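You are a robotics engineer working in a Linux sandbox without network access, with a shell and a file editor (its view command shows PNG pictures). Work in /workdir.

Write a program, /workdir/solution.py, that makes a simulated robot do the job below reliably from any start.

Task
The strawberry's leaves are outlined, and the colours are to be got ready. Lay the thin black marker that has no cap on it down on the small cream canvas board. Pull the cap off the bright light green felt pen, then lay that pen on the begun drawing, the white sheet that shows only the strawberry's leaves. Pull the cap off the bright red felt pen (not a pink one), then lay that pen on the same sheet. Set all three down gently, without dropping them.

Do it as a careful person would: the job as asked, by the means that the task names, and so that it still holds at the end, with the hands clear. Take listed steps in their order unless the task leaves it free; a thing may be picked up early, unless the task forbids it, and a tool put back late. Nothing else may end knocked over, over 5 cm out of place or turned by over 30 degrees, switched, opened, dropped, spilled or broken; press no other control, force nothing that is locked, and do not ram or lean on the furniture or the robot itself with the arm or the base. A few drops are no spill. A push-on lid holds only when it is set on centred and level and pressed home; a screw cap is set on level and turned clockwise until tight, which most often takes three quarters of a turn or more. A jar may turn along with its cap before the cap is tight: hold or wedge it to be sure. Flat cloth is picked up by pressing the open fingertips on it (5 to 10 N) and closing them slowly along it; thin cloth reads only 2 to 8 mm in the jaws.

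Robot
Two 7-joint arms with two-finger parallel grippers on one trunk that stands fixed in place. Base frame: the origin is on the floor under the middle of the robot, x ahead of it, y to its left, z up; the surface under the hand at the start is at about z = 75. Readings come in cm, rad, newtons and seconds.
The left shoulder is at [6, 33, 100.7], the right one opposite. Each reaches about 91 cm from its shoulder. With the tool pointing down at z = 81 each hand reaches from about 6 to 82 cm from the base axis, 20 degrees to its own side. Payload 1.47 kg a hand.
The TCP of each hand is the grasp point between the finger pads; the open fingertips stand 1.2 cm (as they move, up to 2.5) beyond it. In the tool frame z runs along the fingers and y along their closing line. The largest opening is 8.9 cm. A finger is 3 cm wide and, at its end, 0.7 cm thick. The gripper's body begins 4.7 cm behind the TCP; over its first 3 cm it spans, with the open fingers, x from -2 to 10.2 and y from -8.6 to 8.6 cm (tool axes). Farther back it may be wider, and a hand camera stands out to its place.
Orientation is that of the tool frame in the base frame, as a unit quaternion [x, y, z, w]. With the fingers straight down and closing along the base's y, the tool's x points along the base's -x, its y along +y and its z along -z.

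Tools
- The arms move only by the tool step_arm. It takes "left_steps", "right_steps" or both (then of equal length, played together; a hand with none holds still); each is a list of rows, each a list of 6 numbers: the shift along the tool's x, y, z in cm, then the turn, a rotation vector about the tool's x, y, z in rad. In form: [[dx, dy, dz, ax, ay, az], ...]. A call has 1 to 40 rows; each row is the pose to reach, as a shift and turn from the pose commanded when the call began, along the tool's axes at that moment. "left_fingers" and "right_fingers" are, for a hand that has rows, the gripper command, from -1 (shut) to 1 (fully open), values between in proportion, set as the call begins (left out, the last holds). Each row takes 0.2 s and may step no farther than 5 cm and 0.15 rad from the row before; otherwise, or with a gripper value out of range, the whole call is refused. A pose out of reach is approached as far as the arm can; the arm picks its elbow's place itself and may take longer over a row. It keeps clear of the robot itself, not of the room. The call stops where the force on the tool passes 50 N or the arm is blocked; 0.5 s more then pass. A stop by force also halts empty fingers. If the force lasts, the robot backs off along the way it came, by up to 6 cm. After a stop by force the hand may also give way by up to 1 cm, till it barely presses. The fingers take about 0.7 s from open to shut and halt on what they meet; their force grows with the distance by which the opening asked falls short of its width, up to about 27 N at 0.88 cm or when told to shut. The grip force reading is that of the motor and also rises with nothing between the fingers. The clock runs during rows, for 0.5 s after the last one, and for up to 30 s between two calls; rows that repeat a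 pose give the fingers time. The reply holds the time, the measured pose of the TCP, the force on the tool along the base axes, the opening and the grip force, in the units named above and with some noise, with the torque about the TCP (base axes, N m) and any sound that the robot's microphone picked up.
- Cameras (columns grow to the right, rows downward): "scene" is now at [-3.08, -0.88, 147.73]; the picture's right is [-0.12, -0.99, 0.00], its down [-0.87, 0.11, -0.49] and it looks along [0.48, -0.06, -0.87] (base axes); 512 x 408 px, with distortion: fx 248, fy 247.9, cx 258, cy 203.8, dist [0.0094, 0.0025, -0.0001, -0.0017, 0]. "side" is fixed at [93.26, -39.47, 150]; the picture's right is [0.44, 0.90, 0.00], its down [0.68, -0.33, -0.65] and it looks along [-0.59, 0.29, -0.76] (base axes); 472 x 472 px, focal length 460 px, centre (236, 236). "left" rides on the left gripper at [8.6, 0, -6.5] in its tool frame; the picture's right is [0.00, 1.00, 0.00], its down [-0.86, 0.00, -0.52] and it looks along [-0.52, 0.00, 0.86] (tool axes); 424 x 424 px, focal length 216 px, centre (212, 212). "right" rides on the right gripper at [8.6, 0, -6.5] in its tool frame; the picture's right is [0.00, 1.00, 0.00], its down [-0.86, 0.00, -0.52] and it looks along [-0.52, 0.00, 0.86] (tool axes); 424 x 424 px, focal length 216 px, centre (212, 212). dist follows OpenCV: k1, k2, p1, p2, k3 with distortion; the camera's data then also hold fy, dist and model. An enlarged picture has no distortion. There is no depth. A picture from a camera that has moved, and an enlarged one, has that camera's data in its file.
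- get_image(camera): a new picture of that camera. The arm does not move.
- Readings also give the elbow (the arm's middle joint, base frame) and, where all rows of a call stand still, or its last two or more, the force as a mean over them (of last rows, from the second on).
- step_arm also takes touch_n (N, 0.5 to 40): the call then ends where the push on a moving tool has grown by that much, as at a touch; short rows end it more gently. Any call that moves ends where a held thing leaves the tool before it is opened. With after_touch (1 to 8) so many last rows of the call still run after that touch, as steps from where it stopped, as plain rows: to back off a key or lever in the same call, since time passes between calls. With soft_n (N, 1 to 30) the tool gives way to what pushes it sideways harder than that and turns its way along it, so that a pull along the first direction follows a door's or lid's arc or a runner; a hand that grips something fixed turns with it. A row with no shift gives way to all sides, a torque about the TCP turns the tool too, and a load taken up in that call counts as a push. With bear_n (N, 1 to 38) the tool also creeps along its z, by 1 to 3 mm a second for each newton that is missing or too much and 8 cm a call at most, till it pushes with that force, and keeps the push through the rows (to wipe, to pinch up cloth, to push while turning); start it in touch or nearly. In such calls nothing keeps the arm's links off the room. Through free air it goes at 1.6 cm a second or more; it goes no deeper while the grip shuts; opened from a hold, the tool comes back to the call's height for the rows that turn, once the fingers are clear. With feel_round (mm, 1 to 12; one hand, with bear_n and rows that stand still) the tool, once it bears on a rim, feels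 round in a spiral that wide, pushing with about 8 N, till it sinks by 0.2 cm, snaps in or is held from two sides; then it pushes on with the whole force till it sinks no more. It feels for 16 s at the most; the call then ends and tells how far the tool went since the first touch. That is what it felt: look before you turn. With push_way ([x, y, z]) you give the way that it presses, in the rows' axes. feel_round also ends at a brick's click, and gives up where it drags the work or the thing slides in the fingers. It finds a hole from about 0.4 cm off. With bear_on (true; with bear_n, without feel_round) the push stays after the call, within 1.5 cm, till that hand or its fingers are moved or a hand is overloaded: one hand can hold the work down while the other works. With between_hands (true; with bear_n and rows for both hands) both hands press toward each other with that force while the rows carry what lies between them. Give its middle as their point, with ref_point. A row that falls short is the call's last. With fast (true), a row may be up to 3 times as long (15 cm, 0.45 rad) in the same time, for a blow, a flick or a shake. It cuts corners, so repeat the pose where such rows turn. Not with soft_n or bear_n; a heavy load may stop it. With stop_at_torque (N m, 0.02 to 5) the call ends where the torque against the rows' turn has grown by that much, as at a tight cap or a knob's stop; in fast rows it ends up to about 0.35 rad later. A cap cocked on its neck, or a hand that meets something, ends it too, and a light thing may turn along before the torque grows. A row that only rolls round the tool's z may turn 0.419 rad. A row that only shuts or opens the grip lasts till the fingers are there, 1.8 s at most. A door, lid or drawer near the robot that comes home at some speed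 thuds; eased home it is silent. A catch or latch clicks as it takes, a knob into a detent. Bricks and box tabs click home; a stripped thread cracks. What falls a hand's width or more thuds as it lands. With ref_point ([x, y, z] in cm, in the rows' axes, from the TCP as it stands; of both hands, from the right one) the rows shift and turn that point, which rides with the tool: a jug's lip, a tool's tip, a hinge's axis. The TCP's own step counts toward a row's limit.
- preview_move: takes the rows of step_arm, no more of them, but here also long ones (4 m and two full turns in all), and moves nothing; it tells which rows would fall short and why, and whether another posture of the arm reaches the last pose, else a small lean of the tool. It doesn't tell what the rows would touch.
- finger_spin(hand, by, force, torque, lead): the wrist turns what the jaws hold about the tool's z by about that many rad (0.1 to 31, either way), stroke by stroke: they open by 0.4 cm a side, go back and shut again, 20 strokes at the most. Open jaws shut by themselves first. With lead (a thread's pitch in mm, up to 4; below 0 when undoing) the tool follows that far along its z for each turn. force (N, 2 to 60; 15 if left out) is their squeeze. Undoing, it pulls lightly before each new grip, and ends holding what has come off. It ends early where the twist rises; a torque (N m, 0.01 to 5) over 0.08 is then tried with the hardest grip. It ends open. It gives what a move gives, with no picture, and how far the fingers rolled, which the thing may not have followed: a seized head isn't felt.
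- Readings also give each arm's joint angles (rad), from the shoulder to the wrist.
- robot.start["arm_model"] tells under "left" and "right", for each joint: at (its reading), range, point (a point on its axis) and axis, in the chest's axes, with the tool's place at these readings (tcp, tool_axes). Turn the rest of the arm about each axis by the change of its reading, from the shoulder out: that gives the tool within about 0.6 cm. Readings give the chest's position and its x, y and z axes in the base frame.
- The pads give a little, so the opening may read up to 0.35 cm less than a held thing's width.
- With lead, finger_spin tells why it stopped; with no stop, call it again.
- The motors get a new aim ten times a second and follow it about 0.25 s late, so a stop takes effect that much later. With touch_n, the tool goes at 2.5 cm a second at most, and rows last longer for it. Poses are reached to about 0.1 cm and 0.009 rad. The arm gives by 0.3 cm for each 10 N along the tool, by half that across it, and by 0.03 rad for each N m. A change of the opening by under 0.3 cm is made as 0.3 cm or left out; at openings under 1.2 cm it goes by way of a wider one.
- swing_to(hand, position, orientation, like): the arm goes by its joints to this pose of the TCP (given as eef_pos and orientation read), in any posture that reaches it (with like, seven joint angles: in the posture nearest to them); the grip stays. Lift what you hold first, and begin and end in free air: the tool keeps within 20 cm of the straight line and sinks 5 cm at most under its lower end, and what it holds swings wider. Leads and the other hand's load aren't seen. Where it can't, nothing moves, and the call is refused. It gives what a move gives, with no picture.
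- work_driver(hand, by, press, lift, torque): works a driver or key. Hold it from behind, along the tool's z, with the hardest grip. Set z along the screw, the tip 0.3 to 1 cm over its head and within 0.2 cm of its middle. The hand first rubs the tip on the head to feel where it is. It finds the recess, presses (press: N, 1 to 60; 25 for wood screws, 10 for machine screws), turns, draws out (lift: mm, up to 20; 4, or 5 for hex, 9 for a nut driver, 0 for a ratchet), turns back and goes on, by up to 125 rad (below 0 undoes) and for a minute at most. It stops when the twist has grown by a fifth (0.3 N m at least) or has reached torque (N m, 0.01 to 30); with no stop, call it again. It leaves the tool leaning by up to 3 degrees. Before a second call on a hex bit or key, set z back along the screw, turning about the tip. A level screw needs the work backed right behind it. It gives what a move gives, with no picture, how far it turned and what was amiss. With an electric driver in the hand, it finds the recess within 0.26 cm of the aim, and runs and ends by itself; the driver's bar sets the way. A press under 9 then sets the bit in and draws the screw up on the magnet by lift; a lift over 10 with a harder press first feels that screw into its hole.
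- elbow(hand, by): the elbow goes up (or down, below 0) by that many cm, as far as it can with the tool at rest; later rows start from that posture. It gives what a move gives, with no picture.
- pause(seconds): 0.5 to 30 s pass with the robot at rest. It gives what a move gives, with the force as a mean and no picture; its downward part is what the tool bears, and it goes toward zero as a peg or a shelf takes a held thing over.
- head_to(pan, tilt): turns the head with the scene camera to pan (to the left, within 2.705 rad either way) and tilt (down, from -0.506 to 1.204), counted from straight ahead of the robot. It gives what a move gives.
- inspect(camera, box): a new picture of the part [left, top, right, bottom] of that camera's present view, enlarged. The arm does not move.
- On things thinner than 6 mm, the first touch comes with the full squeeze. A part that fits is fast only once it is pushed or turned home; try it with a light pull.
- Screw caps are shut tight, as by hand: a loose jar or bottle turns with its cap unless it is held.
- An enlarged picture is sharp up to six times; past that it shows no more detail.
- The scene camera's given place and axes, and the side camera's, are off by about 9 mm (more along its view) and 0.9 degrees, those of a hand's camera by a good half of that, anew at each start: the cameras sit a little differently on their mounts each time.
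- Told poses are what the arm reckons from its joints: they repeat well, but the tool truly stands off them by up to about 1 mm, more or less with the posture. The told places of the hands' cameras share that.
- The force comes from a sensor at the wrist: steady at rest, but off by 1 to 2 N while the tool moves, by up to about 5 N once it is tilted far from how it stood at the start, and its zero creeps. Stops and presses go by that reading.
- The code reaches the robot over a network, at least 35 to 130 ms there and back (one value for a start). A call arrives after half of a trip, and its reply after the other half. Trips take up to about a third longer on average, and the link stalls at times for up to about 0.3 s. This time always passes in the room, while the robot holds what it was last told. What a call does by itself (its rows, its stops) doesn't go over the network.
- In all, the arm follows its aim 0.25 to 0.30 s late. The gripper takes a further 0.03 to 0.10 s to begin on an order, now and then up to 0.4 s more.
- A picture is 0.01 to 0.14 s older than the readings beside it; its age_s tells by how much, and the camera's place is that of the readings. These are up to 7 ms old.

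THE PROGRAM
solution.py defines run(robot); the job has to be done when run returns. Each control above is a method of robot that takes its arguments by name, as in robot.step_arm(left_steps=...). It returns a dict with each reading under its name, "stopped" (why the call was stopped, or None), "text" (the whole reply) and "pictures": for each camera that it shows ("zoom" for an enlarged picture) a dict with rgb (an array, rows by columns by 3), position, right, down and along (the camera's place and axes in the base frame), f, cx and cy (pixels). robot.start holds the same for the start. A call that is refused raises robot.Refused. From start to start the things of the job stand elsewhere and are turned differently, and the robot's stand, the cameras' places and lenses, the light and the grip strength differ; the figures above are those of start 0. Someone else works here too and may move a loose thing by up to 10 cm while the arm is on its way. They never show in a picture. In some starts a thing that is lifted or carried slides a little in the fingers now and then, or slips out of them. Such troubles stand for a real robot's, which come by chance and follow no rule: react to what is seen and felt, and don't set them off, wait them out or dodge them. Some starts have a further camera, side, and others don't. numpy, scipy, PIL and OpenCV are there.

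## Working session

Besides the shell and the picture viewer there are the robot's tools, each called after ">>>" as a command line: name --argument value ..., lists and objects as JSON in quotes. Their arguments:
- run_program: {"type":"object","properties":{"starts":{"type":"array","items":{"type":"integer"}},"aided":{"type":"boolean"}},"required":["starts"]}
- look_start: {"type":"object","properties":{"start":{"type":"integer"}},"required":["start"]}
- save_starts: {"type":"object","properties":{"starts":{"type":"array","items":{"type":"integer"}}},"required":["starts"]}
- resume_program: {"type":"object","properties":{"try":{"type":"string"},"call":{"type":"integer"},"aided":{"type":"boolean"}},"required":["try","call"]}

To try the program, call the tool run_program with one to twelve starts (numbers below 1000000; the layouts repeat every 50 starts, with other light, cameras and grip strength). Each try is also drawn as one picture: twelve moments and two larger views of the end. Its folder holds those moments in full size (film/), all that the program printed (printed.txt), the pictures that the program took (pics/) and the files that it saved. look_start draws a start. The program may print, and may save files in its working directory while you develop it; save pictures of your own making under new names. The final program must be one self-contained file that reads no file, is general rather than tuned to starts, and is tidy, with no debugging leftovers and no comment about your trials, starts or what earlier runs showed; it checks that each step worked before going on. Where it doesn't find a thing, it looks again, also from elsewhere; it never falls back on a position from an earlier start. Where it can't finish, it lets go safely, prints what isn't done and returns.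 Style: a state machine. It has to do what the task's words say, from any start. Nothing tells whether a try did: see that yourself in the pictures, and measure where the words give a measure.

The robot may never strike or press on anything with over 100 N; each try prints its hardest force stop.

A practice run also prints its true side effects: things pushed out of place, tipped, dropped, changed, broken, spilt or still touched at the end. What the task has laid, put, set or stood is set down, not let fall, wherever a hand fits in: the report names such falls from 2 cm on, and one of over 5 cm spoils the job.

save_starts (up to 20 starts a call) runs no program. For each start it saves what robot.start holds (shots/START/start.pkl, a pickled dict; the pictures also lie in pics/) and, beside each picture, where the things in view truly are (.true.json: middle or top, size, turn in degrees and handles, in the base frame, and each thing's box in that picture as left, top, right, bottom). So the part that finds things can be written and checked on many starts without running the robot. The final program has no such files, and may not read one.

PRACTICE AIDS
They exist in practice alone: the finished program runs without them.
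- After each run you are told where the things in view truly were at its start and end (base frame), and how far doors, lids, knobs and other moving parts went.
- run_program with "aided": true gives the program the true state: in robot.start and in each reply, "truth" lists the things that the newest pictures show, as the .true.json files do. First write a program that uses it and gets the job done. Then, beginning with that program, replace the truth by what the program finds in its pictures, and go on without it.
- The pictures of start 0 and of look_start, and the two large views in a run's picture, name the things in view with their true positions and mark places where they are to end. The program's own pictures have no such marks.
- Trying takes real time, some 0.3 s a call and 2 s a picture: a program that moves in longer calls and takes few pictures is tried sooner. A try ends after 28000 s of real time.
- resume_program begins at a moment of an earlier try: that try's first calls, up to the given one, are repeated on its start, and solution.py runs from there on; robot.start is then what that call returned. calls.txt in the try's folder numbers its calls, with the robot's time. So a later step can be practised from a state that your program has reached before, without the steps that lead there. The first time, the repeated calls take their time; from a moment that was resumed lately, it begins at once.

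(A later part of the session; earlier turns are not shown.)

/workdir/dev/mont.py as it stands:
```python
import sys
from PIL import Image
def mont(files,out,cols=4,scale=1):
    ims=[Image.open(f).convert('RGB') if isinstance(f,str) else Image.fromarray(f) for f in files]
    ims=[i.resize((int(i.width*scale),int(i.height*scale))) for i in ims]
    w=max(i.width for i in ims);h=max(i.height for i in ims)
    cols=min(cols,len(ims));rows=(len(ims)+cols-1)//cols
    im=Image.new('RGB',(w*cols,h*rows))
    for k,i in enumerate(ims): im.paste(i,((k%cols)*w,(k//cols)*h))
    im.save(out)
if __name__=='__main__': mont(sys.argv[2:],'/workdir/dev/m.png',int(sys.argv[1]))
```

```bash
cd /workdir/dev; cat p2.py | head -420
```

```text
def is_capped(picture, kind, rod):
    """A capped pen is blunt at both ends; a bare one is shorter and runs out in a thin nose."""
    ends = [Box(end, rod.angle, 0.6, 2.0) for end in rod.grown(-0.7, 0).ends()]
    widths = [picture.match(end.grid(0.05), kind.height, kind.colour)[0].any(1).sum() * 0.05 for end in ends]
    return rod.length > 13.6 and min(widths) > 0.62 * max(widths)


def ink_extent(picture, sheet, cell=0.08):
    """The size of the line drawing on a sheet, leaving out things that lie on it; zero for a blank sheet."""
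    rgb, seen = picture.sample(sheet.grown(-1.2, -1.2).grid(cell), 0.0)
    grey = rgb.mean(0)
    paper = ndimage.grey_closing(grey, size=round(2.2 / cell))
    solid = ndimage.binary_opening(is_black(*rgb) | ~is_pale(*rgb) | ~seen, np.ones((5, 5)))
    ink = (grey < 0.8 * paper) & ~ndimage.binary_dilation(solid, iterations=round(1.4 / cell))
    if ink.sum() * cell ** 2 < 0.5:
        return 0.0
    return float(np.ptp(np.percentile(np.argwhere(ink), [3, 97], axis=0), axis=0).max() * cell)


def share(picture, box, *colours):
    """The part of the box's visible area that has one of the colours."""
    rgb, seen = picture.sample(box.grid(0.15), 0.0)
    return float((np.any([colour(*rgb) for colour in colours], 0) & seen).sum() / max(seen.sum(), 1))


# ------------------------------------------------------------------------------------------------------------- arms

class Setback(Exception):
    """A step did not come out as it should."""


@dataclass(frozen=True)
class Pose:
    """A hand pose by its fingertips: their place, the height of their lowest corner over the desk, the direction of
    the camera's side of the hand, and how far the wrist leans to that side."""
    place: np.ndarray
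    height: float
    yaw: float
    lean: float = 0.0

    TIP = 2.45

    @classmethod
    def of(cls, tcp, tool):
        lean = -np.arcsin(tool[2, 0])
        tip = tcp + cls.TIP * tool[:, 2]
        return cls(tip[:2], tip[2] - DESK_Z - FINGER_WIDTH / 2 * abs(sin(lean)), atan2(tool[1, 0], tool[0, 0]), lean)

    @property
    def tool(self):
        level, down = np.append(heading(self.yaw), 0.0), np.array([0.0, 0.0, -1.0])
        return np.column_stack([level * cos(self.lean) + down * sin(self.lean), np.cross(down, level),
                                down * cos(self.lean) - level * sin(self.lean)])

    @property
    def tcp(self):
        tip_z = DESK_Z + self.height + FINGER_WIDTH / 2 * abs(sin(self.lean))
        return np.append(self.place, tip_z) - self.TIP * self.tool[:, 2]

    def at(self, height):
        return replace(self, height=height)

    def moved(self, shift):
        return replace(self, place=self.place + shift)


class Link:
    """The robot, with its newest readings."""

    def __init__(self, robot):
        self.robot = robot
        self.readings = dict(robot.start)

    def call(self, control, **arguments):
        try:
            reply = getattr(self.robot, control)(**arguments)
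        except self.robot.Refused as refusal:
            raise Setback(f"{control} was refused: {refusal}") from refusal
        self.readings.update(reply)
        return reply


class Arm:
    """One arm with its gripper and camera."""
    REST_JOINTS = [-2.55, 0.9, 2.04, 2.35, -0.8, 1.38, 0.67]
    REST_HEIGHT = 17.0
    WRIST_BEHIND_TCP = 24.7

    def __init__(self, link, name):
        self.link, self.name = link, name
        self.side = 1 if name == "left" else -1
        shoulder = np.add(link.readings["arm_model"][name]["point"][1], link.readings["chest position"])
        self.shoulder, self.shoulder_z = shoulder[:2], shoulder[2]
        self.rest = self.polar(37.0, self.side * pi / 4, self.REST_HEIGHT)
        self.aim = self.measured
        self.shut = False
        self.eye = HandEye()
        if name in link.readings["pictures"]:
            self.eye.picture(link.readings["pictures"][name], *self.measured, self.gap)

    @property
    def measured(self):
        readings = self.link.readings
        return (np.array(readings[f"{self.name}_eef_pos"], float),
                Rotation.from_quat(readings[f"{self.name}_orientation"]).as_matrix())

    @property
    def pose(self):
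        return Pose.of(*self.aim)

    @property
    def gap(self):
        return self.link.readings[f"{self.name}_finger_gap"]

    def holds(self, kind):
        return self.shut and kind.width - 0.4 < self.gap < kind.width + 0.45

    def look(self):
        data = self.link.call("get_image", camera=self.name)["pictures"][self.name]
        return self.eye.picture(data, *self.measured, self.gap)

    # Reach

    def polar(self, radius, bearing, height, twist=0.0, lean=0.0):
        return Pose(self.shoulder + radius * heading(bearing), height, bearing + twist, lean)

    def bearing(self, place):
        return atan2(*(place - self.shoulder)[::-1])

    def twist(self, pose):
        """How far the hand is rolled from having its camera on the side away from the shoulder."""
        return wrap(pose.yaw - self.bearing(pose.place))

    def over(self, box, height, lean=0.0):
        """The pose over the box's middle, along it, that rolls the wrist least."""
        bearing = self.bearing(box.centre)
        return Pose(box.centre, height, bearing + wrap(box.angle - bearing, pi), lean)

    def reaches(self, pose):
        wrist = pose.tcp - self.WRIST_BEHIND_TCP * pose.tool[:, 2]
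        return (25.0 < distance(wrist[:2], self.shoulder) and 25.0 < distance(pose.place, self.shoulder)
                and distance(wrist, [*self.shoulder, self.shoulder_z]) < 69.5 and abs(self.twist(pose)) < radians(150))

    def arc(self, start, end, parts):
        """Poses on the way round the shoulder, on which the wrist never rolls through its stop."""
        first, last = (np.array([distance(pose.place, self.shoulder), self.bearing(pose.place), pose.height,
                                 self.twist(pose), pose.lean]) for pose in (start, end))
        return [self.polar(*(first + part * (last - first))) for part in parts]

    def rows(self, poses):
        tcp, tool = self.aim
        return [[*(tool.T @ (pose.tcp - tcp)), *Rotation.from_matrix(tool.T @ pose.tool).as_rotvec()] for pose in poses]

    # Motion

    def _step(self, poses, **options):
        """Play the poses as rows, and tell whether the call ran to its end."""
        reply = self.link.call("step_arm", **{f"{self.name}_steps": self.rows(poses)}, **options)
        tcp, tool = self.measured
        goal = poses[-1]
        turned = Rotation.from_matrix(tool.T @ goal.tool).magnitude() > 0.02
        arrived = not reply["stopped"] and distance(tcp, goal.tcp) < 0.2
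        self.aim = (goal.tcp if arrived else tcp, tool if turned else goal.tool)
        return not reply["stopped"]

    def travel(self, goal, step=3.5):
        """Move through free air, starting and ending softly."""
        probes = self.arc(self.pose, goal, np.linspace(0, 1, 21))
        count = 20 * max(max(distance(a.tcp, b.tcp) / step, Rotation.from_matrix(a.tool.T @ b.tool).magnitude() / 0.1)
                         for a, b in zip(probes, probes[1:]))
        legs = max(1, ceil(count / 26))
        for leg in range(legs, 0, -1):
            times = np.linspace(0, 1, max(2, ceil(count / legs)) + 1)[1:]
            poses = self.arc(self.pose, goal, (times - 0.35 * np.sin(2 * pi * times) / (2 * pi)) / leg)
            if not self._step(poses) or distance(self.measured[0], poses[-1].tcp) > 0.8:
                raise Setback(f"the {self.name} hand did not get to {np.round(goal.place)}")

    def feel(self, goal, force, step=0.2):
        """Creep straight toward the goal, and tell whether something pushed back on the way."""
        start = self.pose
        count = max(1, ceil(distance(start.tcp, goal.tcp) / step))
        parts = np.linspace(0, 1, min(count, 40) + 1)[1:]
        return not self._step([replace(goal, place=start.place + part * (goal.place - start.place),
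                                       height=start.height + part * (goal.height - start.height)) for part in parts],
                              touch_n=force)

    def land(self, level):
        """Come down until the fingers, or what they hold, touch at about this level; tell the height reached."""
        if self.pose.height > level + 2.2:
            self.travel(self.pose.at(level + 2.0), step=2.0)
        for _ in range(2):
            self.feel(self.pose.at(level - 0.8), force=3.0)
            if self.pose.height < level + 0.3:
                break
        return self.pose.height

    def rise(self, height):
        if self.pose.height < height - 0.3:
            self.travel(self.pose.at(height), step=1.2 if self.shut else 2.5)

    def fingers(self, gap):
        """Open to the gap, or shut on what is there for a gap of zero."""
        self.shut = gap == 0
        self._step([self.pose], **{f"{self.name}_fingers": min(1.0, 2 * gap / FULL_GAP - 1)})

    def go_to_rest(self):
        """Open the hand and take it to its own side, elbow out, clear of the head camera's view and the other arm."""
        if self.pose.height < 8.0:
            self.rise(9.0)
        if self.gap < FULL_GAP - 0.15:
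            self.fingers(FULL_GAP)
        if distance(self.pose.tcp, self.rest.tcp) > 1.0:
            if abs(self.twist(self.pose)) < radians(150):
                self.travel(self.rest)
            else:
                self._draw_back()
        joints = self.link.readings[f"{self.name}_joint angles"]
        if np.abs(np.subtract(joints, self.REST_JOINTS)).max() > 0.4 or distance(self.pose.tcp, self.rest.tcp) > 1.0:
            self.link.call("swing_to", hand=self.name, position=list(self.rest.tcp), like=self.REST_JOINTS,
                           orientation=list(Rotation.from_matrix(self.rest.tool).as_quat()))
            self.aim = self.measured

    def _draw_back(self):
        """Come nearer to the shoulder without rolling the wrist, so that a swing starts far from the room."""
        pose = self.pose
        radius = min(distance(pose.place, self.shoulder), 46.0)
        goal = self.polar(radius, self.bearing(pose.place), max(pose.height, self.REST_HEIGHT), self.twist(pose))
        count = ceil(distance(pose.tcp, goal.tcp) / 3.5)
        if count > 1:
            self._step(self.arc(pose, goal, np.linspace(0, 1, count + 1)[1:]))


class Head:
    """The scene camera, turned to the desk."""

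    def __init__(self, link):
        self.link = link
        link.call("head_to", pan=0.0, tilt=0.95)
        self.wide = None

    def overview(self):
        self.wide = Picture(self.link.call("get_image", camera="scene")["pictures"]["scene"])
        return self.wide

    def close_up(self, area):
        """An enlarged picture that takes in the area."""
        corners = [[*area.point(a * area.length / 2, b * area.width / 2), DESK_Z] for a in (-1, 1) for b in (-1, 1)]
        pixels = self.wide.project(corners)
        size = np.array(self.wide.rgb.shape[1::-1], float)
        half = size / 2 * np.clip((np.ptp(pixels, axis=0) / size).max(), 1 / 6, 1)
        middle = np.clip((pixels.min(0) + pixels.max(0)) / 2, half, size - half)
        box = [int(v) for v in (*(middle - half), *(middle + half))]
        return Picture(self.link.call("inspect", camera="scene", box=box)["pictures"]["zoom"])


# ----------------------------------------------------------------------------------------------------------- the job

LOOK_HEIGHT = 9.0
CARRY_HEIGHT = 3.0
TIP_CLEARANCE = 0.2
END_GRIP = 1.5
END_LEAN = radians(12)
PULL_LENGTH = 5.5
PULL_FORCE = 32.0
MAX_ROUNDS = 9
MIDDLE = Box(np.array([51.0, -3.0]), 0.0, 54.0, 52.0)


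class State(Enum):
    SURVEY = auto()
    UNCAP = auto()
    PICK_UP = auto()
    CARRY = auto()
    SET_DOWN = auto()
    RECOVER = auto()
    FINISHED = auto()


@dataclass
class Chore:
    """One of the three things, where it is to lie, and how far it has come."""
    thing: Kind
    support: Kind
    capped: bool
    done: bool = False
    rounds: int = 0
    needs_room: bool = False
    awkward: int = 0


@dataclass
class Haul:
    """A planned carry: by which arm, leaning how far, to where, and onto what (None for the bare desk)."""
    arm: Arm
    lean: float
    goal: Box
    support: Kind
    level: float = 0.0


class Job:
    """The state machine. Every step ends in SURVEY, which looks at the desk and picks the first chore left undone."""

    def __init__(self, robot):
        self.link = Link(robot)
        self.arms = [Arm(self.link, "right"), Arm(self.link, "left")]
        self.head = Head(self.link)
        self.chores = [Chore(MARKER, BOARD, capped=False), Chore(GREEN_PEN, SHEET, capped=True),
                       Chore(RED_PEN, SHEET, capped=True)]
        self.places = {}
        self.pictures = {}
        self.chore = None
        self.haul = None

    def run(self):
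        steps = {State.SURVEY: self.survey, State.UNCAP: self.uncap, State.PICK_UP: self.pick_up,
                 State.CARRY: self.carry, State.SET_DOWN: self.set_down, State.RECOVER: self.recover}
        state, setbacks = State.SURVEY, 0
        while state is not State.FINISHED:
            try:
                state = steps[state]()
            except Setback as setback:
                print(f"{state.name}: {setback}")
                setbacks += 1
                state = State.RECOVER if setbacks < len(self.chores) * MAX_ROUNDS else State.FINISHED
        self.recover()
        for chore in self.chores:
            if chore.capped:
                print(f"Not done: the cap is still on the {chore.thing.name}.")
            if not chore.done:
                print(f"Not done: the {chore.thing.name} is not seen to lie on the {chore.support.name}.")
        if all(chore.done for chore in self.chores):
            print("Done: the marker lies on the board and both uncapped pens lie on the drawing.")

    # States

    def survey(self):
        for arm in self.arms:
            arm.go_to_rest()
        self.head.overview()
        middle = self.head.close_up(MIDDLE)
        for chore in self.chores:
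            found = all(self.locate(kind, middle) for kind in (chore.support, chore.thing))
            chore.done = found and not chore.capped and self.lies_on_support(chore)
            if chore.done or chore.rounds >= MAX_ROUNDS:
                continue
            chore.rounds += 1 if found else MAX_ROUNDS // 2
            self.chore = chore
            if not found:
                return State.SURVEY
            return State.UNCAP if chore.capped and not chore.needs_room else State.PICK_UP
        return State.FINISHED

    def uncap(self):
        chore, kind = self.chore, self.chore.thing
        grips = self.plan_pull(self.places[kind])
        if grips is None:
            chore.needs_room = True
            return State.PICK_UP
        (puller, pull_pose), (holder, _) = grips
        rod, picture = self.home_in(puller, kind, replace(pull_pose, place=self.places[kind].centre, lean=0.0))
        if is_capped(picture, kind, rod):
            rod = replace(rod, angle=puller.pose.yaw + wrap(rod.angle - puller.pose.yaw, pi))
            self.take_ends(puller, holder, kind, rod, picture)
            self.pull_apart(puller, holder, kind)
            rod, picture = self.home_in(puller, kind, self.pose_over_barrel(puller, rod))
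        if is_capped(picture, kind, rod):
            raise Setback(f"the cap is still on the {kind.name}")
        chore.capped = False
        return State.SURVEY

    def pick_up(self):
        kind = self.chore.thing
        self.haul = haul = self.plan_haul(self.chore)
        arm = haul.arm
        rod, picture = self.home_in(arm, kind, arm.over(self.places[kind], LOOK_HEIGHT, haul.lean))
        grip = Pose(rod.centre, LOOK_HEIGHT, arm.pose.yaw + wrap(rod.angle - arm.pose.yaw, pi), haul.lean)
        floor = self.floor_level(rod.centre)
        self.grasp(arm, kind, grip, picture, floor)
        haul.level = arm.pose.height - floor
        arm.rise(CARRY_HEIGHT)
        self.check_hold(arm, kind)
        return State.CARRY

    def carry(self):
        haul, kind = self.haul, self.chore.thing
        arm = haul.arm
        for _ in range(5):
            goal = arm.over(haul.goal, CARRY_HEIGHT, haul.lean)
            if not arm.reaches(goal):
                break
            self.travel_holding(arm, kind, goal)
            better = self.check_goal(haul, arm.look())
            if better is None:
                self.travel_holding(arm, kind, arm.polar(34.0, arm.side * 0.2, CARRY_HEIGHT, lean=haul.lean))
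                haul.goal = self.find_goal_again(haul)
            elif distance(better.centre, haul.goal.centre) < 2.5:
                haul.goal = better
                self.travel_holding(arm, kind, arm.over(better, CARRY_HEIGHT, haul.lean))
                return State.SET_DOWN
            else:
                haul.goal = better
        haul.goal, haul.support = self.free_spot([arm], haul.lean, self.head.wide), None
        self.travel_holding(arm, kind, arm.over(haul.goal, CARRY_HEIGHT, haul.lean))
        return State.SET_DOWN

    def set_down(self):
        haul, kind = self.haul, self.chore.thing
        level = haul.level + (haul.support.height if haul.support else 0.0)
        haul.arm.land(level)
        self.check_hold(haul.arm, kind)
        self.release(haul.arm)
        self.places[kind] = haul.goal
        self.chore.needs_room = False
        return State.SURVEY

    def recover(self):
        """Put down whatever a hand still holds, let go, and take both hands away."""
```

```bash
cd /workdir/dev; cat p2.py | tail -n +421; cat dbg.py; cat build.sh; cat show.py; cat truth.py
```

```text
        for arm in self.arms:
            try:
                if arm.shut:
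                    if arm.gap > 0.4 and arm.pose.height > 0.5:
                        arm.land(TIP_CLEARANCE)
                    self.release(arm)
            except Setback as setback:
                print(f"RECOVER: {setback}")
        for arm in sorted(self.arms, key=lambda arm: arm.pose.place[0]):
            try:
                arm.go_to_rest()
            except Setback as setback:
                print(f"RECOVER: {setback}")
        return State.SURVEY

    # Finding

    def locate(self, kind, middle):
        """Find the thing anew, in ever more pictures; tell whether it was found."""
        for picture, area in self.views(kind, middle):
            if kind is SHEET:
                box = self.find_drawing(picture, area)
            elif kind is BOARD:
                box = next(iter(find_flats(picture, kind, area)), None)
            else:
                box = find_rod(picture, kind, area)
            if box is not None:
                self.places[kind], self.pictures[kind] = box, picture
                return True
        print(f"The {kind.name} is not to be seen.")
        return False

    def views(self, kind, middle):
        """Pictures to search, each with its area: from the head first, then from above with each hand."""
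        yield middle, MIDDLE.grown(3, 12)
        if kind in self.places:
            area = square(self.places[kind].centre, 36.0)
            yield self.head.close_up(area), area
        for side in (1, -1):
            area = Box(np.array([50.0, 36.0 * side]), 0.0, 60.0, 56.0)
            yield self.head.close_up(area), area
        for arm in self.arms:
            for radius, bearing in ((44, -0.75), (58, -0.3), (42, 0.0), (48, 0.5)):
                arm.travel(arm.polar(radius, arm.side * bearing, 20.0, lean=radians(-20)))
                picture, area = arm.look(), square(arm.pose.place, 44.0)
                arm.go_to_rest()
                yield picture, area

    def find_drawing(self, picture, area):
        """The sheet with only a small drawing on it; once it is known, the sheet that still lies about there."""
        sheets = find_flats(picture, SHEET, area)
        for sheet in sheets:
            if SHEET in self.places and distance(sheet.centre, self.places[SHEET].centre) < 12:
                return sheet
        for sheet in sheets:
            if 2.0 < ink_extent(self.head.close_up(sheet.grown(2, 2)), sheet) < 10.0:
                return sheet
        return None

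    def lies_on_support(self, chore):
        rod, support = self.places[chore.thing], self.places[chore.support]
        picture = self.pictures[chore.thing]
        if support.depth(rod.centre) < -2:
            return False
        if picture is not self.pictures[chore.support]:
            support = next(iter(find_flats(picture, chore.support, square(support.centre, 8.0), 0.4)), support)
        overhang = 0.0 if chore.rounds < 4 else 1.5
        return bool(support.depth(rod.ends()).min() > 0.3 - overhang)

    def home_in(self, arm, kind, pose):
        """Hover over the thing until a picture taken from right there shows it; give it and that picture."""
        pose = pose.at(LOOK_HEIGHT)
        for _ in range(5):
            arm.travel(pose)
            picture = arm.look()
            rod = find_rod(picture, kind, square(pose.place, 26.0))
            if rod is None:
                if pose.height > LOOK_HEIGHT:
                    break
                pose = pose.at(2 * LOOK_HEIGHT)
                continue
            self.places[kind] = rod
            turn = wrap(rod.angle - pose.yaw, pi)
            if pose.height == LOOK_HEIGHT and distance(rod.centre, pose.place) < 3.5 and abs(turn) < 0.3:
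                return rod, picture
            pose = Pose(rod.centre, LOOK_HEIGHT, pose.yaw + turn, pose.lean)
            if not arm.reaches(pose):
                break
        raise Setback(f"the {kind.name} is no longer where it was seen")

    def floor_level(self, place):
        on_board = BOARD in self.places and self.places[BOARD].depth(place) > 0
        return BOARD.height if on_board else 0.0

    # Planning

    def plan_pull(self, rod):
        """Which hand pulls at which end while the other holds: a pair of (arm, pose), or None where two won't fit."""
        choices = []
        for angle in (rod.angle, rod.angle + pi):
            far, near = end_poses(replace(rod, angle=angle))
            path = Box(far.place + heading(angle) * (END_GRIP + 1 + PULL_LENGTH / 2), angle, PULL_LENGTH + 1, 3.5)
            board = self.places.get(BOARD)
            if (share(self.pictures[self.chore.thing], path, is_desk, is_pale) < 0.9
                    or board is not None and board.depth(path.grid(0.5)).max() > -0.3):
                continue
            pulled = far.moved(heading(angle) * PULL_LENGTH)
            for puller, holder in (self.arms, self.arms[::-1]):
                if puller.reaches(far) and puller.reaches(pulled) and holder.reaches(near):
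                    twist = max(abs(puller.twist(far)), abs(holder.twist(near)))
                    choices.append((twist - 0.2 * cos(angle), puller, holder, far, pulled, near))
        for _, puller, holder, far, pulled, near in sorted(choices, key=lambda choice: choice[0]):
            parts = np.linspace(0, 1, 8)[1:]
            first = puller.arc(puller.pose, far.at(LOOK_HEIGHT), parts) + [far] * 9 + [pulled]
            second = [holder.pose] * 8 + holder.arc(holder.pose, near.at(LOOK_HEIGHT), parts) + [near] * 2
            reply = self.link.call("preview_move", **{f"{puller.name}_steps": puller.rows(first),
                                                      f"{holder.name}_steps": holder.rows(second)})
            if "fall short" not in reply["text"]:
                return (puller, far), (holder, near)
        return None

    def plan_haul(self, chore):
        """One arm takes the thing to its support if it can; else to a free spot from which the work can go on."""
        rod, picture = self.places[chore.thing], self.pictures[chore.thing]
        arms = sorted(self.arms, key=lambda arm: distance(arm.shoulder, rod.centre))
        takers = [(arm, lean) for lean in np.radians([0, -12, -24]) for arm in arms
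                  if arm.reaches(arm.over(rod, LOOK_HEIGHT, lean))]
        if not takers:
            raise Setback(f"the {chore.thing.name} lies out of reach")
        goals = [] if chore.needs_room else self.goals(chore.support)
        direct = [Haul(arm, lean, goal, chore.support) for arm, lean in takers for goal in goals
                  if arm.reaches(arm.over(goal, CARRY_HEIGHT, lean))]
        if direct and (direct[0].lean > radians(-20) or direct[0].lean == takers[0][1] or len({a for a, _ in takers}) > 1):
            return direct[0]
        arm, lean = takers[0]
        return Haul(arm, lean, self.free_spot(self.arms, lean, picture), None)

    def goals(self, support):
        """Where a thing may lie on the support, best first: along its middle, clear of what lies there already."""
        box = self.places[support]
        if support is BOARD:
            return [box]
        away = np.sign(box.axes[1] @ box.centre)
        slots = [Box(box.point(along, away * across), box.angle, 14.0, 1.3)
                 for along in (0, -4, 4) for across in (2.5, -3, 0, -6, 6)]
        return [slot for slot in slots if share(self.pictures[support], slot.grown(0.5, 2.2), is_pale) > 0.96]

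    def free_spot(self, arms, lean, picture):
        """A place on the bare desk, near its middle, where a pen can lie within reach of the arms."""
        spots = [Box(np.array([x, y]), angle, 15.0, 1.3) for x in np.arange(32.0, 53.0, 2.0)
                 for y in np.arange(-36.0, 37.0, 3.0) for angle in (pi / 2, 0.0)]
        for spot in sorted(spots, key=lambda spot: distance(spot.centre, (42, 0))):
            if (all(arm.reaches(arm.over(spot, LOOK_HEIGHT, lean)) for arm in arms)
                    and share(picture, spot.grown(2.0, 2.8), is_desk) > 0.985):
                return spot
        raise Setback("there is no free spot on the desk")

    def check_goal(self, haul, picture):
        """The goal as the carrying hand's camera shows it, or None if the support isn't under the hand."""
        if haul.support is BOARD:
            return next(iter(find_flats(picture, BOARD, square(haul.goal.centre, 22.0), least_seen=0.3)), None)
        colour = is_pale if haul.support else is_desk
        sides = [Box(haul.goal.point(3.5, across), haul.goal.angle, 7.0, 1.5) for across in (-2.2, 2.2)]
        return haul.goal if all(share(picture, side, colour) > 0.8 for side in sides) else None

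    def find_goal_again(self, haul):
        self.head.overview()
        if haul.support is None:
            return self.free_spot(self.arms, haul.lean, self.head.close_up(MIDDLE))
        area = square(haul.goal.centre, 26.0)
        picture = self.head.close_up(area.grown(12, 12))
        for box in find_flats(picture, haul.support, area)[:1]:
            self.places[haul.support], self.pictures[haul.support] = box, picture
        return next(iter(self.goals(haul.support)), haul.goal)

    # Handling

    def grasp(self, arm, kind, pose, picture, floor):
        """Straddle the thing, feel for the surface under it, and shut the fingers just above that."""
        gaps = (kind.width + 2.3, kind.width + 1.5, kind.width + 0.8)
        arm.fingers(next((gap for gap in gaps if all(
            share(picture, Box(pose.place + side * (gap + FINGER_THICKNESS) / 2 * heading(pose.yaw + pi / 2), pose.yaw,
                               FINGER_WIDTH + 0.4, FINGER_THICKNESS + 0.3), is_desk, is_pale) > 0.85
            for side in (-1, 1))), gaps[-1]))
        arm.travel(pose.at(floor + 2.2), step=2.0)
        if arm.land(floor) > floor + 0.6:
            raise Setback(f"the {arm.name} fingers came down on something beside the {kind.name}")
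        arm.travel(pose.at(max(arm.pose.height, floor - 0.2) + TIP_CLEARANCE))
        arm.fingers(0)
        self.check_hold(arm, kind)

    def take_ends(self, puller, holder, kind, rod, picture):
        """The puller grips the end that the rod points to; the holder then finds and grips the other end."""
        far, near = end_poses(rod)
        floor = self.floor_level(rod.centre)
        self.grasp(puller, kind, far, picture, floor)
        holder.travel(near.at(LOOK_HEIGHT))
        picture = holder.look()
        rest = trace_rod(picture, kind, rod)
        along, across = rod.axes @ (rest.ends()[0] - rod.ends()[0]) if rest else (np.inf, np.inf)
        if abs(along) > 2.0 or abs(across) > 0.9:
            raise Setback(f"the free end of the {kind.name} is not where it should be")
        self.grasp(holder, kind, near.moved(along / 2 * heading(rod.angle)), picture, floor)

    def pull_apart(self, puller, holder, kind):
        """Draw one end straight away from the other, then let go of both where they lie."""
        stuck = puller.feel(puller.pose.moved(PULL_LENGTH * heading(puller.pose.yaw)), PULL_FORCE, step=0.25)
        for arm in (holder, puller):
            self.release(arm)
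        holder.go_to_rest()
        puller.fingers(FULL_GAP)
        if stuck:
            raise Setback(f"the cap of the {kind.name} did not come off")

    @staticmethod
    def pose_over_barrel(arm, rod):
        return Pose(rod.point(PULL_LENGTH), LOOK_HEIGHT, arm.pose.yaw)

    def travel_holding(self, arm, kind, goal):
        try:
            arm.travel(goal, step=2.5)
        finally:
            self.check_hold(arm, kind)

    def check_hold(self, arm, kind):
        if not arm.holds(kind):
            self.places[kind] = replace(self.places[kind], centre=arm.pose.place)
            raise Setback(f"the {kind.name} is not in the {arm.name} hand")

    @staticmethod
    def release(arm):
        arm.fingers(arm.gap + 1.3)
        arm.rise(LOOK_HEIGHT)


def end_poses(rod):
    """Back-to-back grips on the two ends of a pen, the wrists leaning apart; first the end that the rod points to."""
    reach = rod.length / 2 - END_GRIP
    return (Pose(rod.point(reach), TIP_CLEARANCE, rod.angle, END_LEAN),
            Pose(rod.point(-reach), TIP_CLEARANCE, rod.angle + pi, END_LEAN))


def run(robot):
    Job(robot).run()


# ---- development harness
import pickle, time
_pics = []
_call = Link.call
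def _logged(self, control, **a):
    r = _call(self, control, **a)
    if control in ("step_arm", "swing_to"):
        for h in ("left", "right"):
            if h + "_steps" in a or a.get("hand") == h:
                extra = [l for l in r["text"].split("\n") if not l.startswith(("time_s", "left_", "right_", "chest", "head pan")) and "joints allow" not in l]
                p = Pose.of(np.array(r[h+"_eef_pos"]), Rotation.from_quat(r[h+"_orientation"]).as_matrix())
                print(f"  {r['time_s']:6.1f} {control[:5]} {h[0]} n{len(a.get(h+'_steps',[]))} ({p.place[0]:.2f},{p.place[1]:.2f}) h{p.height:.2f} y{np.degrees(p.yaw):.0f} l{np.degrees(p.lean):.0f} gap {r[h+'_finger_gap']} F{r[h+'_wrist_force']} q{np.round(r[h+'_joint angles'],1).tolist()}", [e[:110] for e in extra] or "")
    elif control == "preview_move":
        print("  preview", r["text"][:200])
    return r
Link.call = _logged
def _fmt(b):
    return None if b is None else f"({b.centre[0]:.2f},{b.centre[1]:.2f}) a{np.degrees(wrap(b.angle,pi)):.1f} L{b.length:.2f} w{b.width:.2f}"
_init = Picture.__init__
def _pinit(self, data):
    _init(self, data); self.n = len(_pics); _pics.append(self)
Picture.__init__ = _pinit
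_fr, _ff, _ic, _ie = find_rod, find_flats, is_capped, ink_extent
def find_rod(p, k, a):
    r = _fr(p, k, a); print(f"  pic{p.n} rod", k.name, _fmt(r)); return r
def find_flats(p, k, a, *x, **y):
    r = _ff(p, k, a, *x, **y); print(f"  pic{p.n} flats", k.name, [_fmt(b) for b in r]); return r
def is_capped(p, k, r):
    v = _ic(p, k, r); print("  capped", v); return v
def ink_extent(p, s):
    v = _ie(p, s); print(f"  pic{p.n} ink", round(v, 1)); return v
def _wrap_state(name):
    f = getattr(Job, name)
    def g(self):
        print("==", name, self.chore.thing.name if self.chore else "")
        return f(self)
    setattr(Job, name, g)
for _n in ("survey", "uncap", "pick_up", "carry", "set_down", "recover"):
    _wrap_state(_n)
def run(robot):
    job = Job(robot)
    try:
        job.run()
    finally:
        print("eye", [np.round(a.eye.offset, 2).tolist() for a in job.arms])
        pickle.dump([dict(data=p.data, position=p.position, usable=p.usable) for p in _pics], open("views.pkl", "wb"))
#!/bin/bash
cd /workdir/dev; cat p1.py p2.py > src.py
if [ "$1" = clean ]; then cp src.py ../solution.py; else cat src.py dbg.py $1 > ../solution.py; fi
python3 -m pyflakes src.py 2>/dev/null; python3 -c "import ast;ast.parse(open('/workdir/solution.py').read())"
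import sys,pickle,glob
from mont import mont
import cv2
run=glob.glob(f'/workdir/runs/{sys.argv[1]}*')[0]
V=pickle.load(open(run+'/views.pkl','rb'))
L=[]
for n in sys.argv[2:]:
    im=V[int(n)]['data']['rgb'].copy(); cv2.putText(im,n,(4,18),0,0.6,(255,0,255),2); L.append(im)
mont(L,'/workdir/dev/m.png',3 if len(L) in (3,5,6) else 4)
import json,glob,pickle,os
def things(s):
    out=[]
    for f in sorted(glob.glob(f'/workdir/shots/{s}/pics/*.true.json')):
        for t in json.load(open(f))['things']:
            if not any(o['name']==t['name'] and o['centre']==t['centre'] for o in out): out.append(t)
    return out
def start(s): return pickle.load(open(f'/workdir/shots/{s}/start.pkl','rb'))
```

```bash
cd /workdir/runs/005*; ls; grep -n "^==" printed.txt | tail -22; echo; tail -75 printed.txt | cut -c1-210
```

```text
calls.txt
film
film.png
pics
printed.txt
solution.py
views.pkl
393:== pick_up green pen
404:== recover green pen
409:== survey green pen
414:== pick_up green pen
424:== recover green pen
429:== survey green pen
434:== pick_up green pen
444:== recover green pen
449:== survey green pen
456:== uncap red pen
459:== pick_up red pen
469:== carry red pen
472:== set_down red pen
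477:== survey red pen
486:== uncap red pen
518:== survey red pen
526:== pick_up red pen
536:== carry red pen
539:== set_down red pen
544:== survey red pen
583:== survey red pen
597:== recover red pen

== pick_up red pen
   774.6 step_ l n24 (35.53,4.51) h9.28 y-91 l-0 gap 8.89 F[0.0, -0.3, 0.5] q[-0.9, 0.4, 1.7, 2.4, -0.6, 0.9, -0.4] 
  pic99 rod red pen (38.16,5.77) a88.7 L13.18 w1.15
   776.2 step_ l n1 (35.52,4.55) h9.30 y-91 l-0 gap 3.61 F[-0.2, -0.3, 0.2] q[-0.9, 0.4, 1.7, 2.4, -0.6, 0.9, -0.4] 
   777.7 step_ l n4 (38.04,5.74) h2.13 y-91 l-0 gap 3.61 F[-0.2, -1.1, 0.4] q[-0.6, 0.5, 1.2, 2.4, -0.7, 0.7, -0.4] 
   778.9 step_ l n2 (38.11,5.73) h2.02 y-91 l-0 gap 3.61 F[-0.2, -0.6, 0.4] q[-0.6, 0.5, 1.2, 2.4, -0.7, 0.7, -0.4] 
   782.0 step_ l n14 (38.12,5.66) h0.00 y-91 l-0 gap 3.61 F[-0.4, -0.6, 0.6] q[-0.5, 0.5, 1.1, 2.4, -0.8, 0.7, -0.3] ['stopped in row 12 (left hand): the force on the tool changed by as much as was asked; the c
   783.1 step_ l n2 (38.09,5.79) h0.17 y-91 l-0 gap 3.61 F[0.0, -0.6, 0.4] q[-0.5, 0.5, 1.1, 2.4, -0.8, 0.7, -0.3] 
   784.4 step_ l n1 (38.10,5.78) h0.17 y-91 l-0 gap 1.29 F[0.2, -0.7, 0.8] q[-0.5, 0.5, 1.1, 2.4, -0.8, 0.7, -0.3] 
   785.7 step_ l n3 (38.19,5.82) h3.00 y-91 l-0 gap 1.29 F[0.2, -0.5, 0.1] q[-0.6, 0.5, 1.3, 2.4, -0.7, 0.7, -0.4] 
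== carry red pen
   788.6 step_ l n11 (55.98,-13.82) h3.00 y-92 l-0 gap 1.29 F[0.0, -0.7, 0.2] q[0.3, 1.1, 0.8, 1.1, -0.8, 1.2, -0.6] 
   789.9 step_ l n2 (55.93,-13.80) h3.03 y-93 l-0 gap 1.29 F[-0.2, -0.4, 0.1] q[0.3, 1.1, 0.8, 1.1, -0.8, 1.2, -0.6] 
== set_down red pen
   791.0 step_ l n2 (55.99,-13.79) h2.18 y-93 l-0 gap 1.29 F[0.4, -0.4, 0.6] q[0.3, 1.1, 0.8, 1.1, -0.8, 1.2, -0.5] 
   794.3 step_ l n14 (55.95,-13.89) h0.14 y-93 l-0 gap 1.29 F[-0.4, -0.5, 1.4] q[0.3, 1.2, 0.8, 1.1, -0.8, 1.2, -0.5] ['stopped in row 13 (left hand): the force on the tool changed by as much as was asked; the 
   795.4 step_ l n1 (55.96,-13.79) h0.13 y-93 l-0 gap 2.55 F[0.3, -0.7, 0.3] q[0.3, 1.2, 0.8, 1.1, -0.8, 1.2, -0.5] 
   796.9 step_ l n4 (55.93,-13.76) h8.95 y-92 l-0 gap 2.55 F[-0.3, -0.7, 0.2] q[0.3, 1.0, 0.9, 1.0, -0.7, 1.4, -0.6] 
== survey red pen
   798.4 step_ l n1 (55.95,-13.75) h8.95 y-92 l-0 gap 8.89 F[-0.2, -0.8, 0.4] q[0.3, 1.0, 0.9, 1.0, -0.7, 1.4, -0.6] 
   802.4 step_ l n16 (59.14,33.97) h12.66 y-24 l0 gap 8.89 F[0.2, -0.6, 0.1] q[-0.8, 0.4, 0.8, 1.9, -0.3, 1.0, -0.2] 
   806.3 step_ l n16 (32.34,59.41) h16.93 y44 l0 gap 8.89 F[0.2, -0.6, 0.3] q[-1.3, -0.3, 0.5, 2.4, 0.2, 1.0, -0.2] 
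   809.1 swing l n0 (32.15,59.19) h17.06 y45 l0 gap 8.89 F[-0.3, -0.8, 0.3] q[-2.5, 0.9, 2.0, 2.4, -0.8, 1.4, 0.7] 
  pic102 flats canvas board ['(34.65,19.15) a-76.0 L15.00 w10.00']
  pic102 rod black marker (41.83,-1.56) a-84.8 L11.97 w1.10
  pic102 flats begun drawing ['(64.48,-13.98) a89.0 L29.70 w21.00']
  pic102 rod green pen (42.26,4.82) a-81.3 L13.28 w1.45
  pic102 flats begun drawing ['(64.48,-13.98) a89.0 L29.70 w21.00']
  pic102 rod red pen None
  pic103 rod red pen None
  pic104 rod red pen None
  pic105 rod red pen None
   816.8 step_ r n19 (38.31,-2.97) h20.33 y43 l-20 gap 8.89 F[-0.9, 0.3, -0.5] q[-1.7, 0.5, 2.5, 2.5, -0.5, 0.7, 0.4] 
   821.4 step_ r n19 (32.11,-59.12) h16.67 y-45 l0 gap 8.89 F[-0.7, 0.4, 0.0] q[-2.7, 0.7, 2.1, 2.4, -0.7, 1.2, 0.6] 
  pic106 rod red pen None
   826.1 step_ r n19 (61.47,-15.96) h20.25 y17 l-20 gap 8.89 F[-0.6, -0.1, -0.4] q[-0.9, 0.4, 1.3, 2.0, -0.5, 0.8, 0.4] 
   830.7 step_ r n19 (32.14,-59.03) h16.73 y-45 l0 gap 8.89 F[-1.0, 0.0, -0.2] q[-2.7, 0.7, 2.1, 2.4, -0.6, 1.2, 0.5] 
  pic107 rod red pen None
   833.7 step_ r n10 (47.98,-32.96) h20.23 y0 l-20 gap 8.89 F[-0.4, -0.1, -0.5] q[-2.2, 0.7, 2.3, 2.5, -0.7, 0.9, 0.5] 
   836.6 step_ r n10 (32.19,-59.16) h16.83 y-45 l0 gap 8.89 F[-0.7, 0.3, -0.6] q[-2.7, 0.7, 2.1, 2.4, -0.6, 1.2, 0.5] 
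  pic108 rod red pen None
   838.6 step_ r n5 (48.20,-56.03) h19.89 y-29 l-20 gap 8.89 F[-0.7, -0.1, -0.5] q[-2.4, 0.6, 2.0, 2.3, -0.8, 0.8, 0.5] 
   840.4 step_ r n5 (32.19,-59.16) h16.83 y-45 l0 gap 8.89 F[-0.9, 0.0, -0.7] q[-2.7, 0.7, 2.1, 2.4, -0.7, 1.2, 0.6] 
  pic109 rod red pen None
   845.0 step_ l n19 (38.30,2.99) h19.90 y-43 l-20 gap 8.89 F[0.4, -0.9, 0.1] q[-1.4, 0.6, 2.2, 2.4, -0.7, 0.8, 0.5] 
   849.7 step_ l n19 (32.18,59.20) h16.96 y45 l-0 gap 8.89 F[-0.3, -0.8, 0.6] q[-2.5, 0.9, 2.0, 2.4, -0.8, 1.4, 0.7] 
  pic110 rod red pen None
   854.3 step_ l n19 (61.49,15.85) h19.95 y-17 l-20 gap 8.89 F[0.7, -0.7, -0.6] q[-1.0, 0.6, 1.5, 1.9, -0.9, 0.9, 0.6] 
   859.0 step_ l n19 (32.19,59.11) h16.95 y45 l-0 gap 8.89 F[0.1, -0.7, 0.2] q[-2.6, 0.9, 2.0, 2.4, -0.8, 1.4, 0.7] 
  pic111 rod red pen None
   861.8 step_ l n10 (48.08,32.96) h19.96 y0 l-20 gap 8.89 F[0.6, -0.5, -0.6] q[-2.0, 0.8, 2.2, 2.5, -0.9, 1.0, 0.7] 
   864.8 step_ l n10 (32.18,59.19) h16.96 y45 l-0 gap 8.89 F[0.5, -0.7, 0.4] q[-2.5, 0.9, 2.0, 2.4, -0.8, 1.4, 0.7] 
  pic112 rod red pen None
   866.6 step_ l n5 (48.18,55.97) h20.00 y29 l-20 gap 8.89 F[0.0, -0.2, -1.1] q[-2.2, 0.8, 1.9, 2.3, -1.0, 1.0, 0.7] 
   868.5 step_ l n5 (32.15,59.17) h16.91 y45 l-0 gap 8.89 F[-0.4, -0.8, 0.3] q[-2.6, 0.9, 2.0, 2.4, -0.8, 1.4, 0.7] 
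  pic113 rod red pen None
The red pen is not to be seen.
== survey red pen
  pic115 flats canvas board ['(34.65,19.15) a-76.0 L15.00 w10.00']
  pic115 rod black marker (41.83,-1.56) a-84.8 L11.97 w1.10
  pic115 flats begun drawing ['(64.48,-13.98) a89.0 L29.70 w21.00']
  pic115 rod green pen (42.26,4.82) a-81.3 L13.28 w1.45
  pic115 flats begun drawing ['(64.48,-13.98) a89.0 L29.70 w21.00']
  pic115 rod red pen None
  pic116 rod red pen None
  pic117 rod red pen None
  pic118 rod red pen None
   876.5 step_ r n19 (38.24,-3.12) h20.15 y43 l-20 gap 8.89 F[-0.8, -0.3, -0.5] q[-1.7, 0.5, 2.5, 2.5, -0.5, 0.7, 0.3] 
   881.1 step_ r n19 (32.11,-59.02) h16.63 y-45 l0 gap 8.89 F[-1.1, 0.1, -0.3] q[-2.7, 0.7, 2.1, 2.4, -0.7, 1.2, 0.5] 
  pic119 rod red pen (55.93,-13.45) a87.2 L12.93 w1.20
  pic119 flats begun drawing ['(67.05,-12.19) a-90.0 L29.70 w21.00']
== recover red pen
Not done: the black marker is not seen to lie on the canvas board.
Not done: the green pen is not seen to lie on the begun drawing.
eye [[0.22, 0.21, 0.32], [0.29, 0.09, 0.49]]
```

```bash
cd /workdir/dev; python3 show.py 005 98 99 100 101 102 119; nproc; free -g
```

```text
2
               total        used        free      shared  buff/cache   available
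Mem:               3           0           3           0           0           3
Swap:              0           0           0
```

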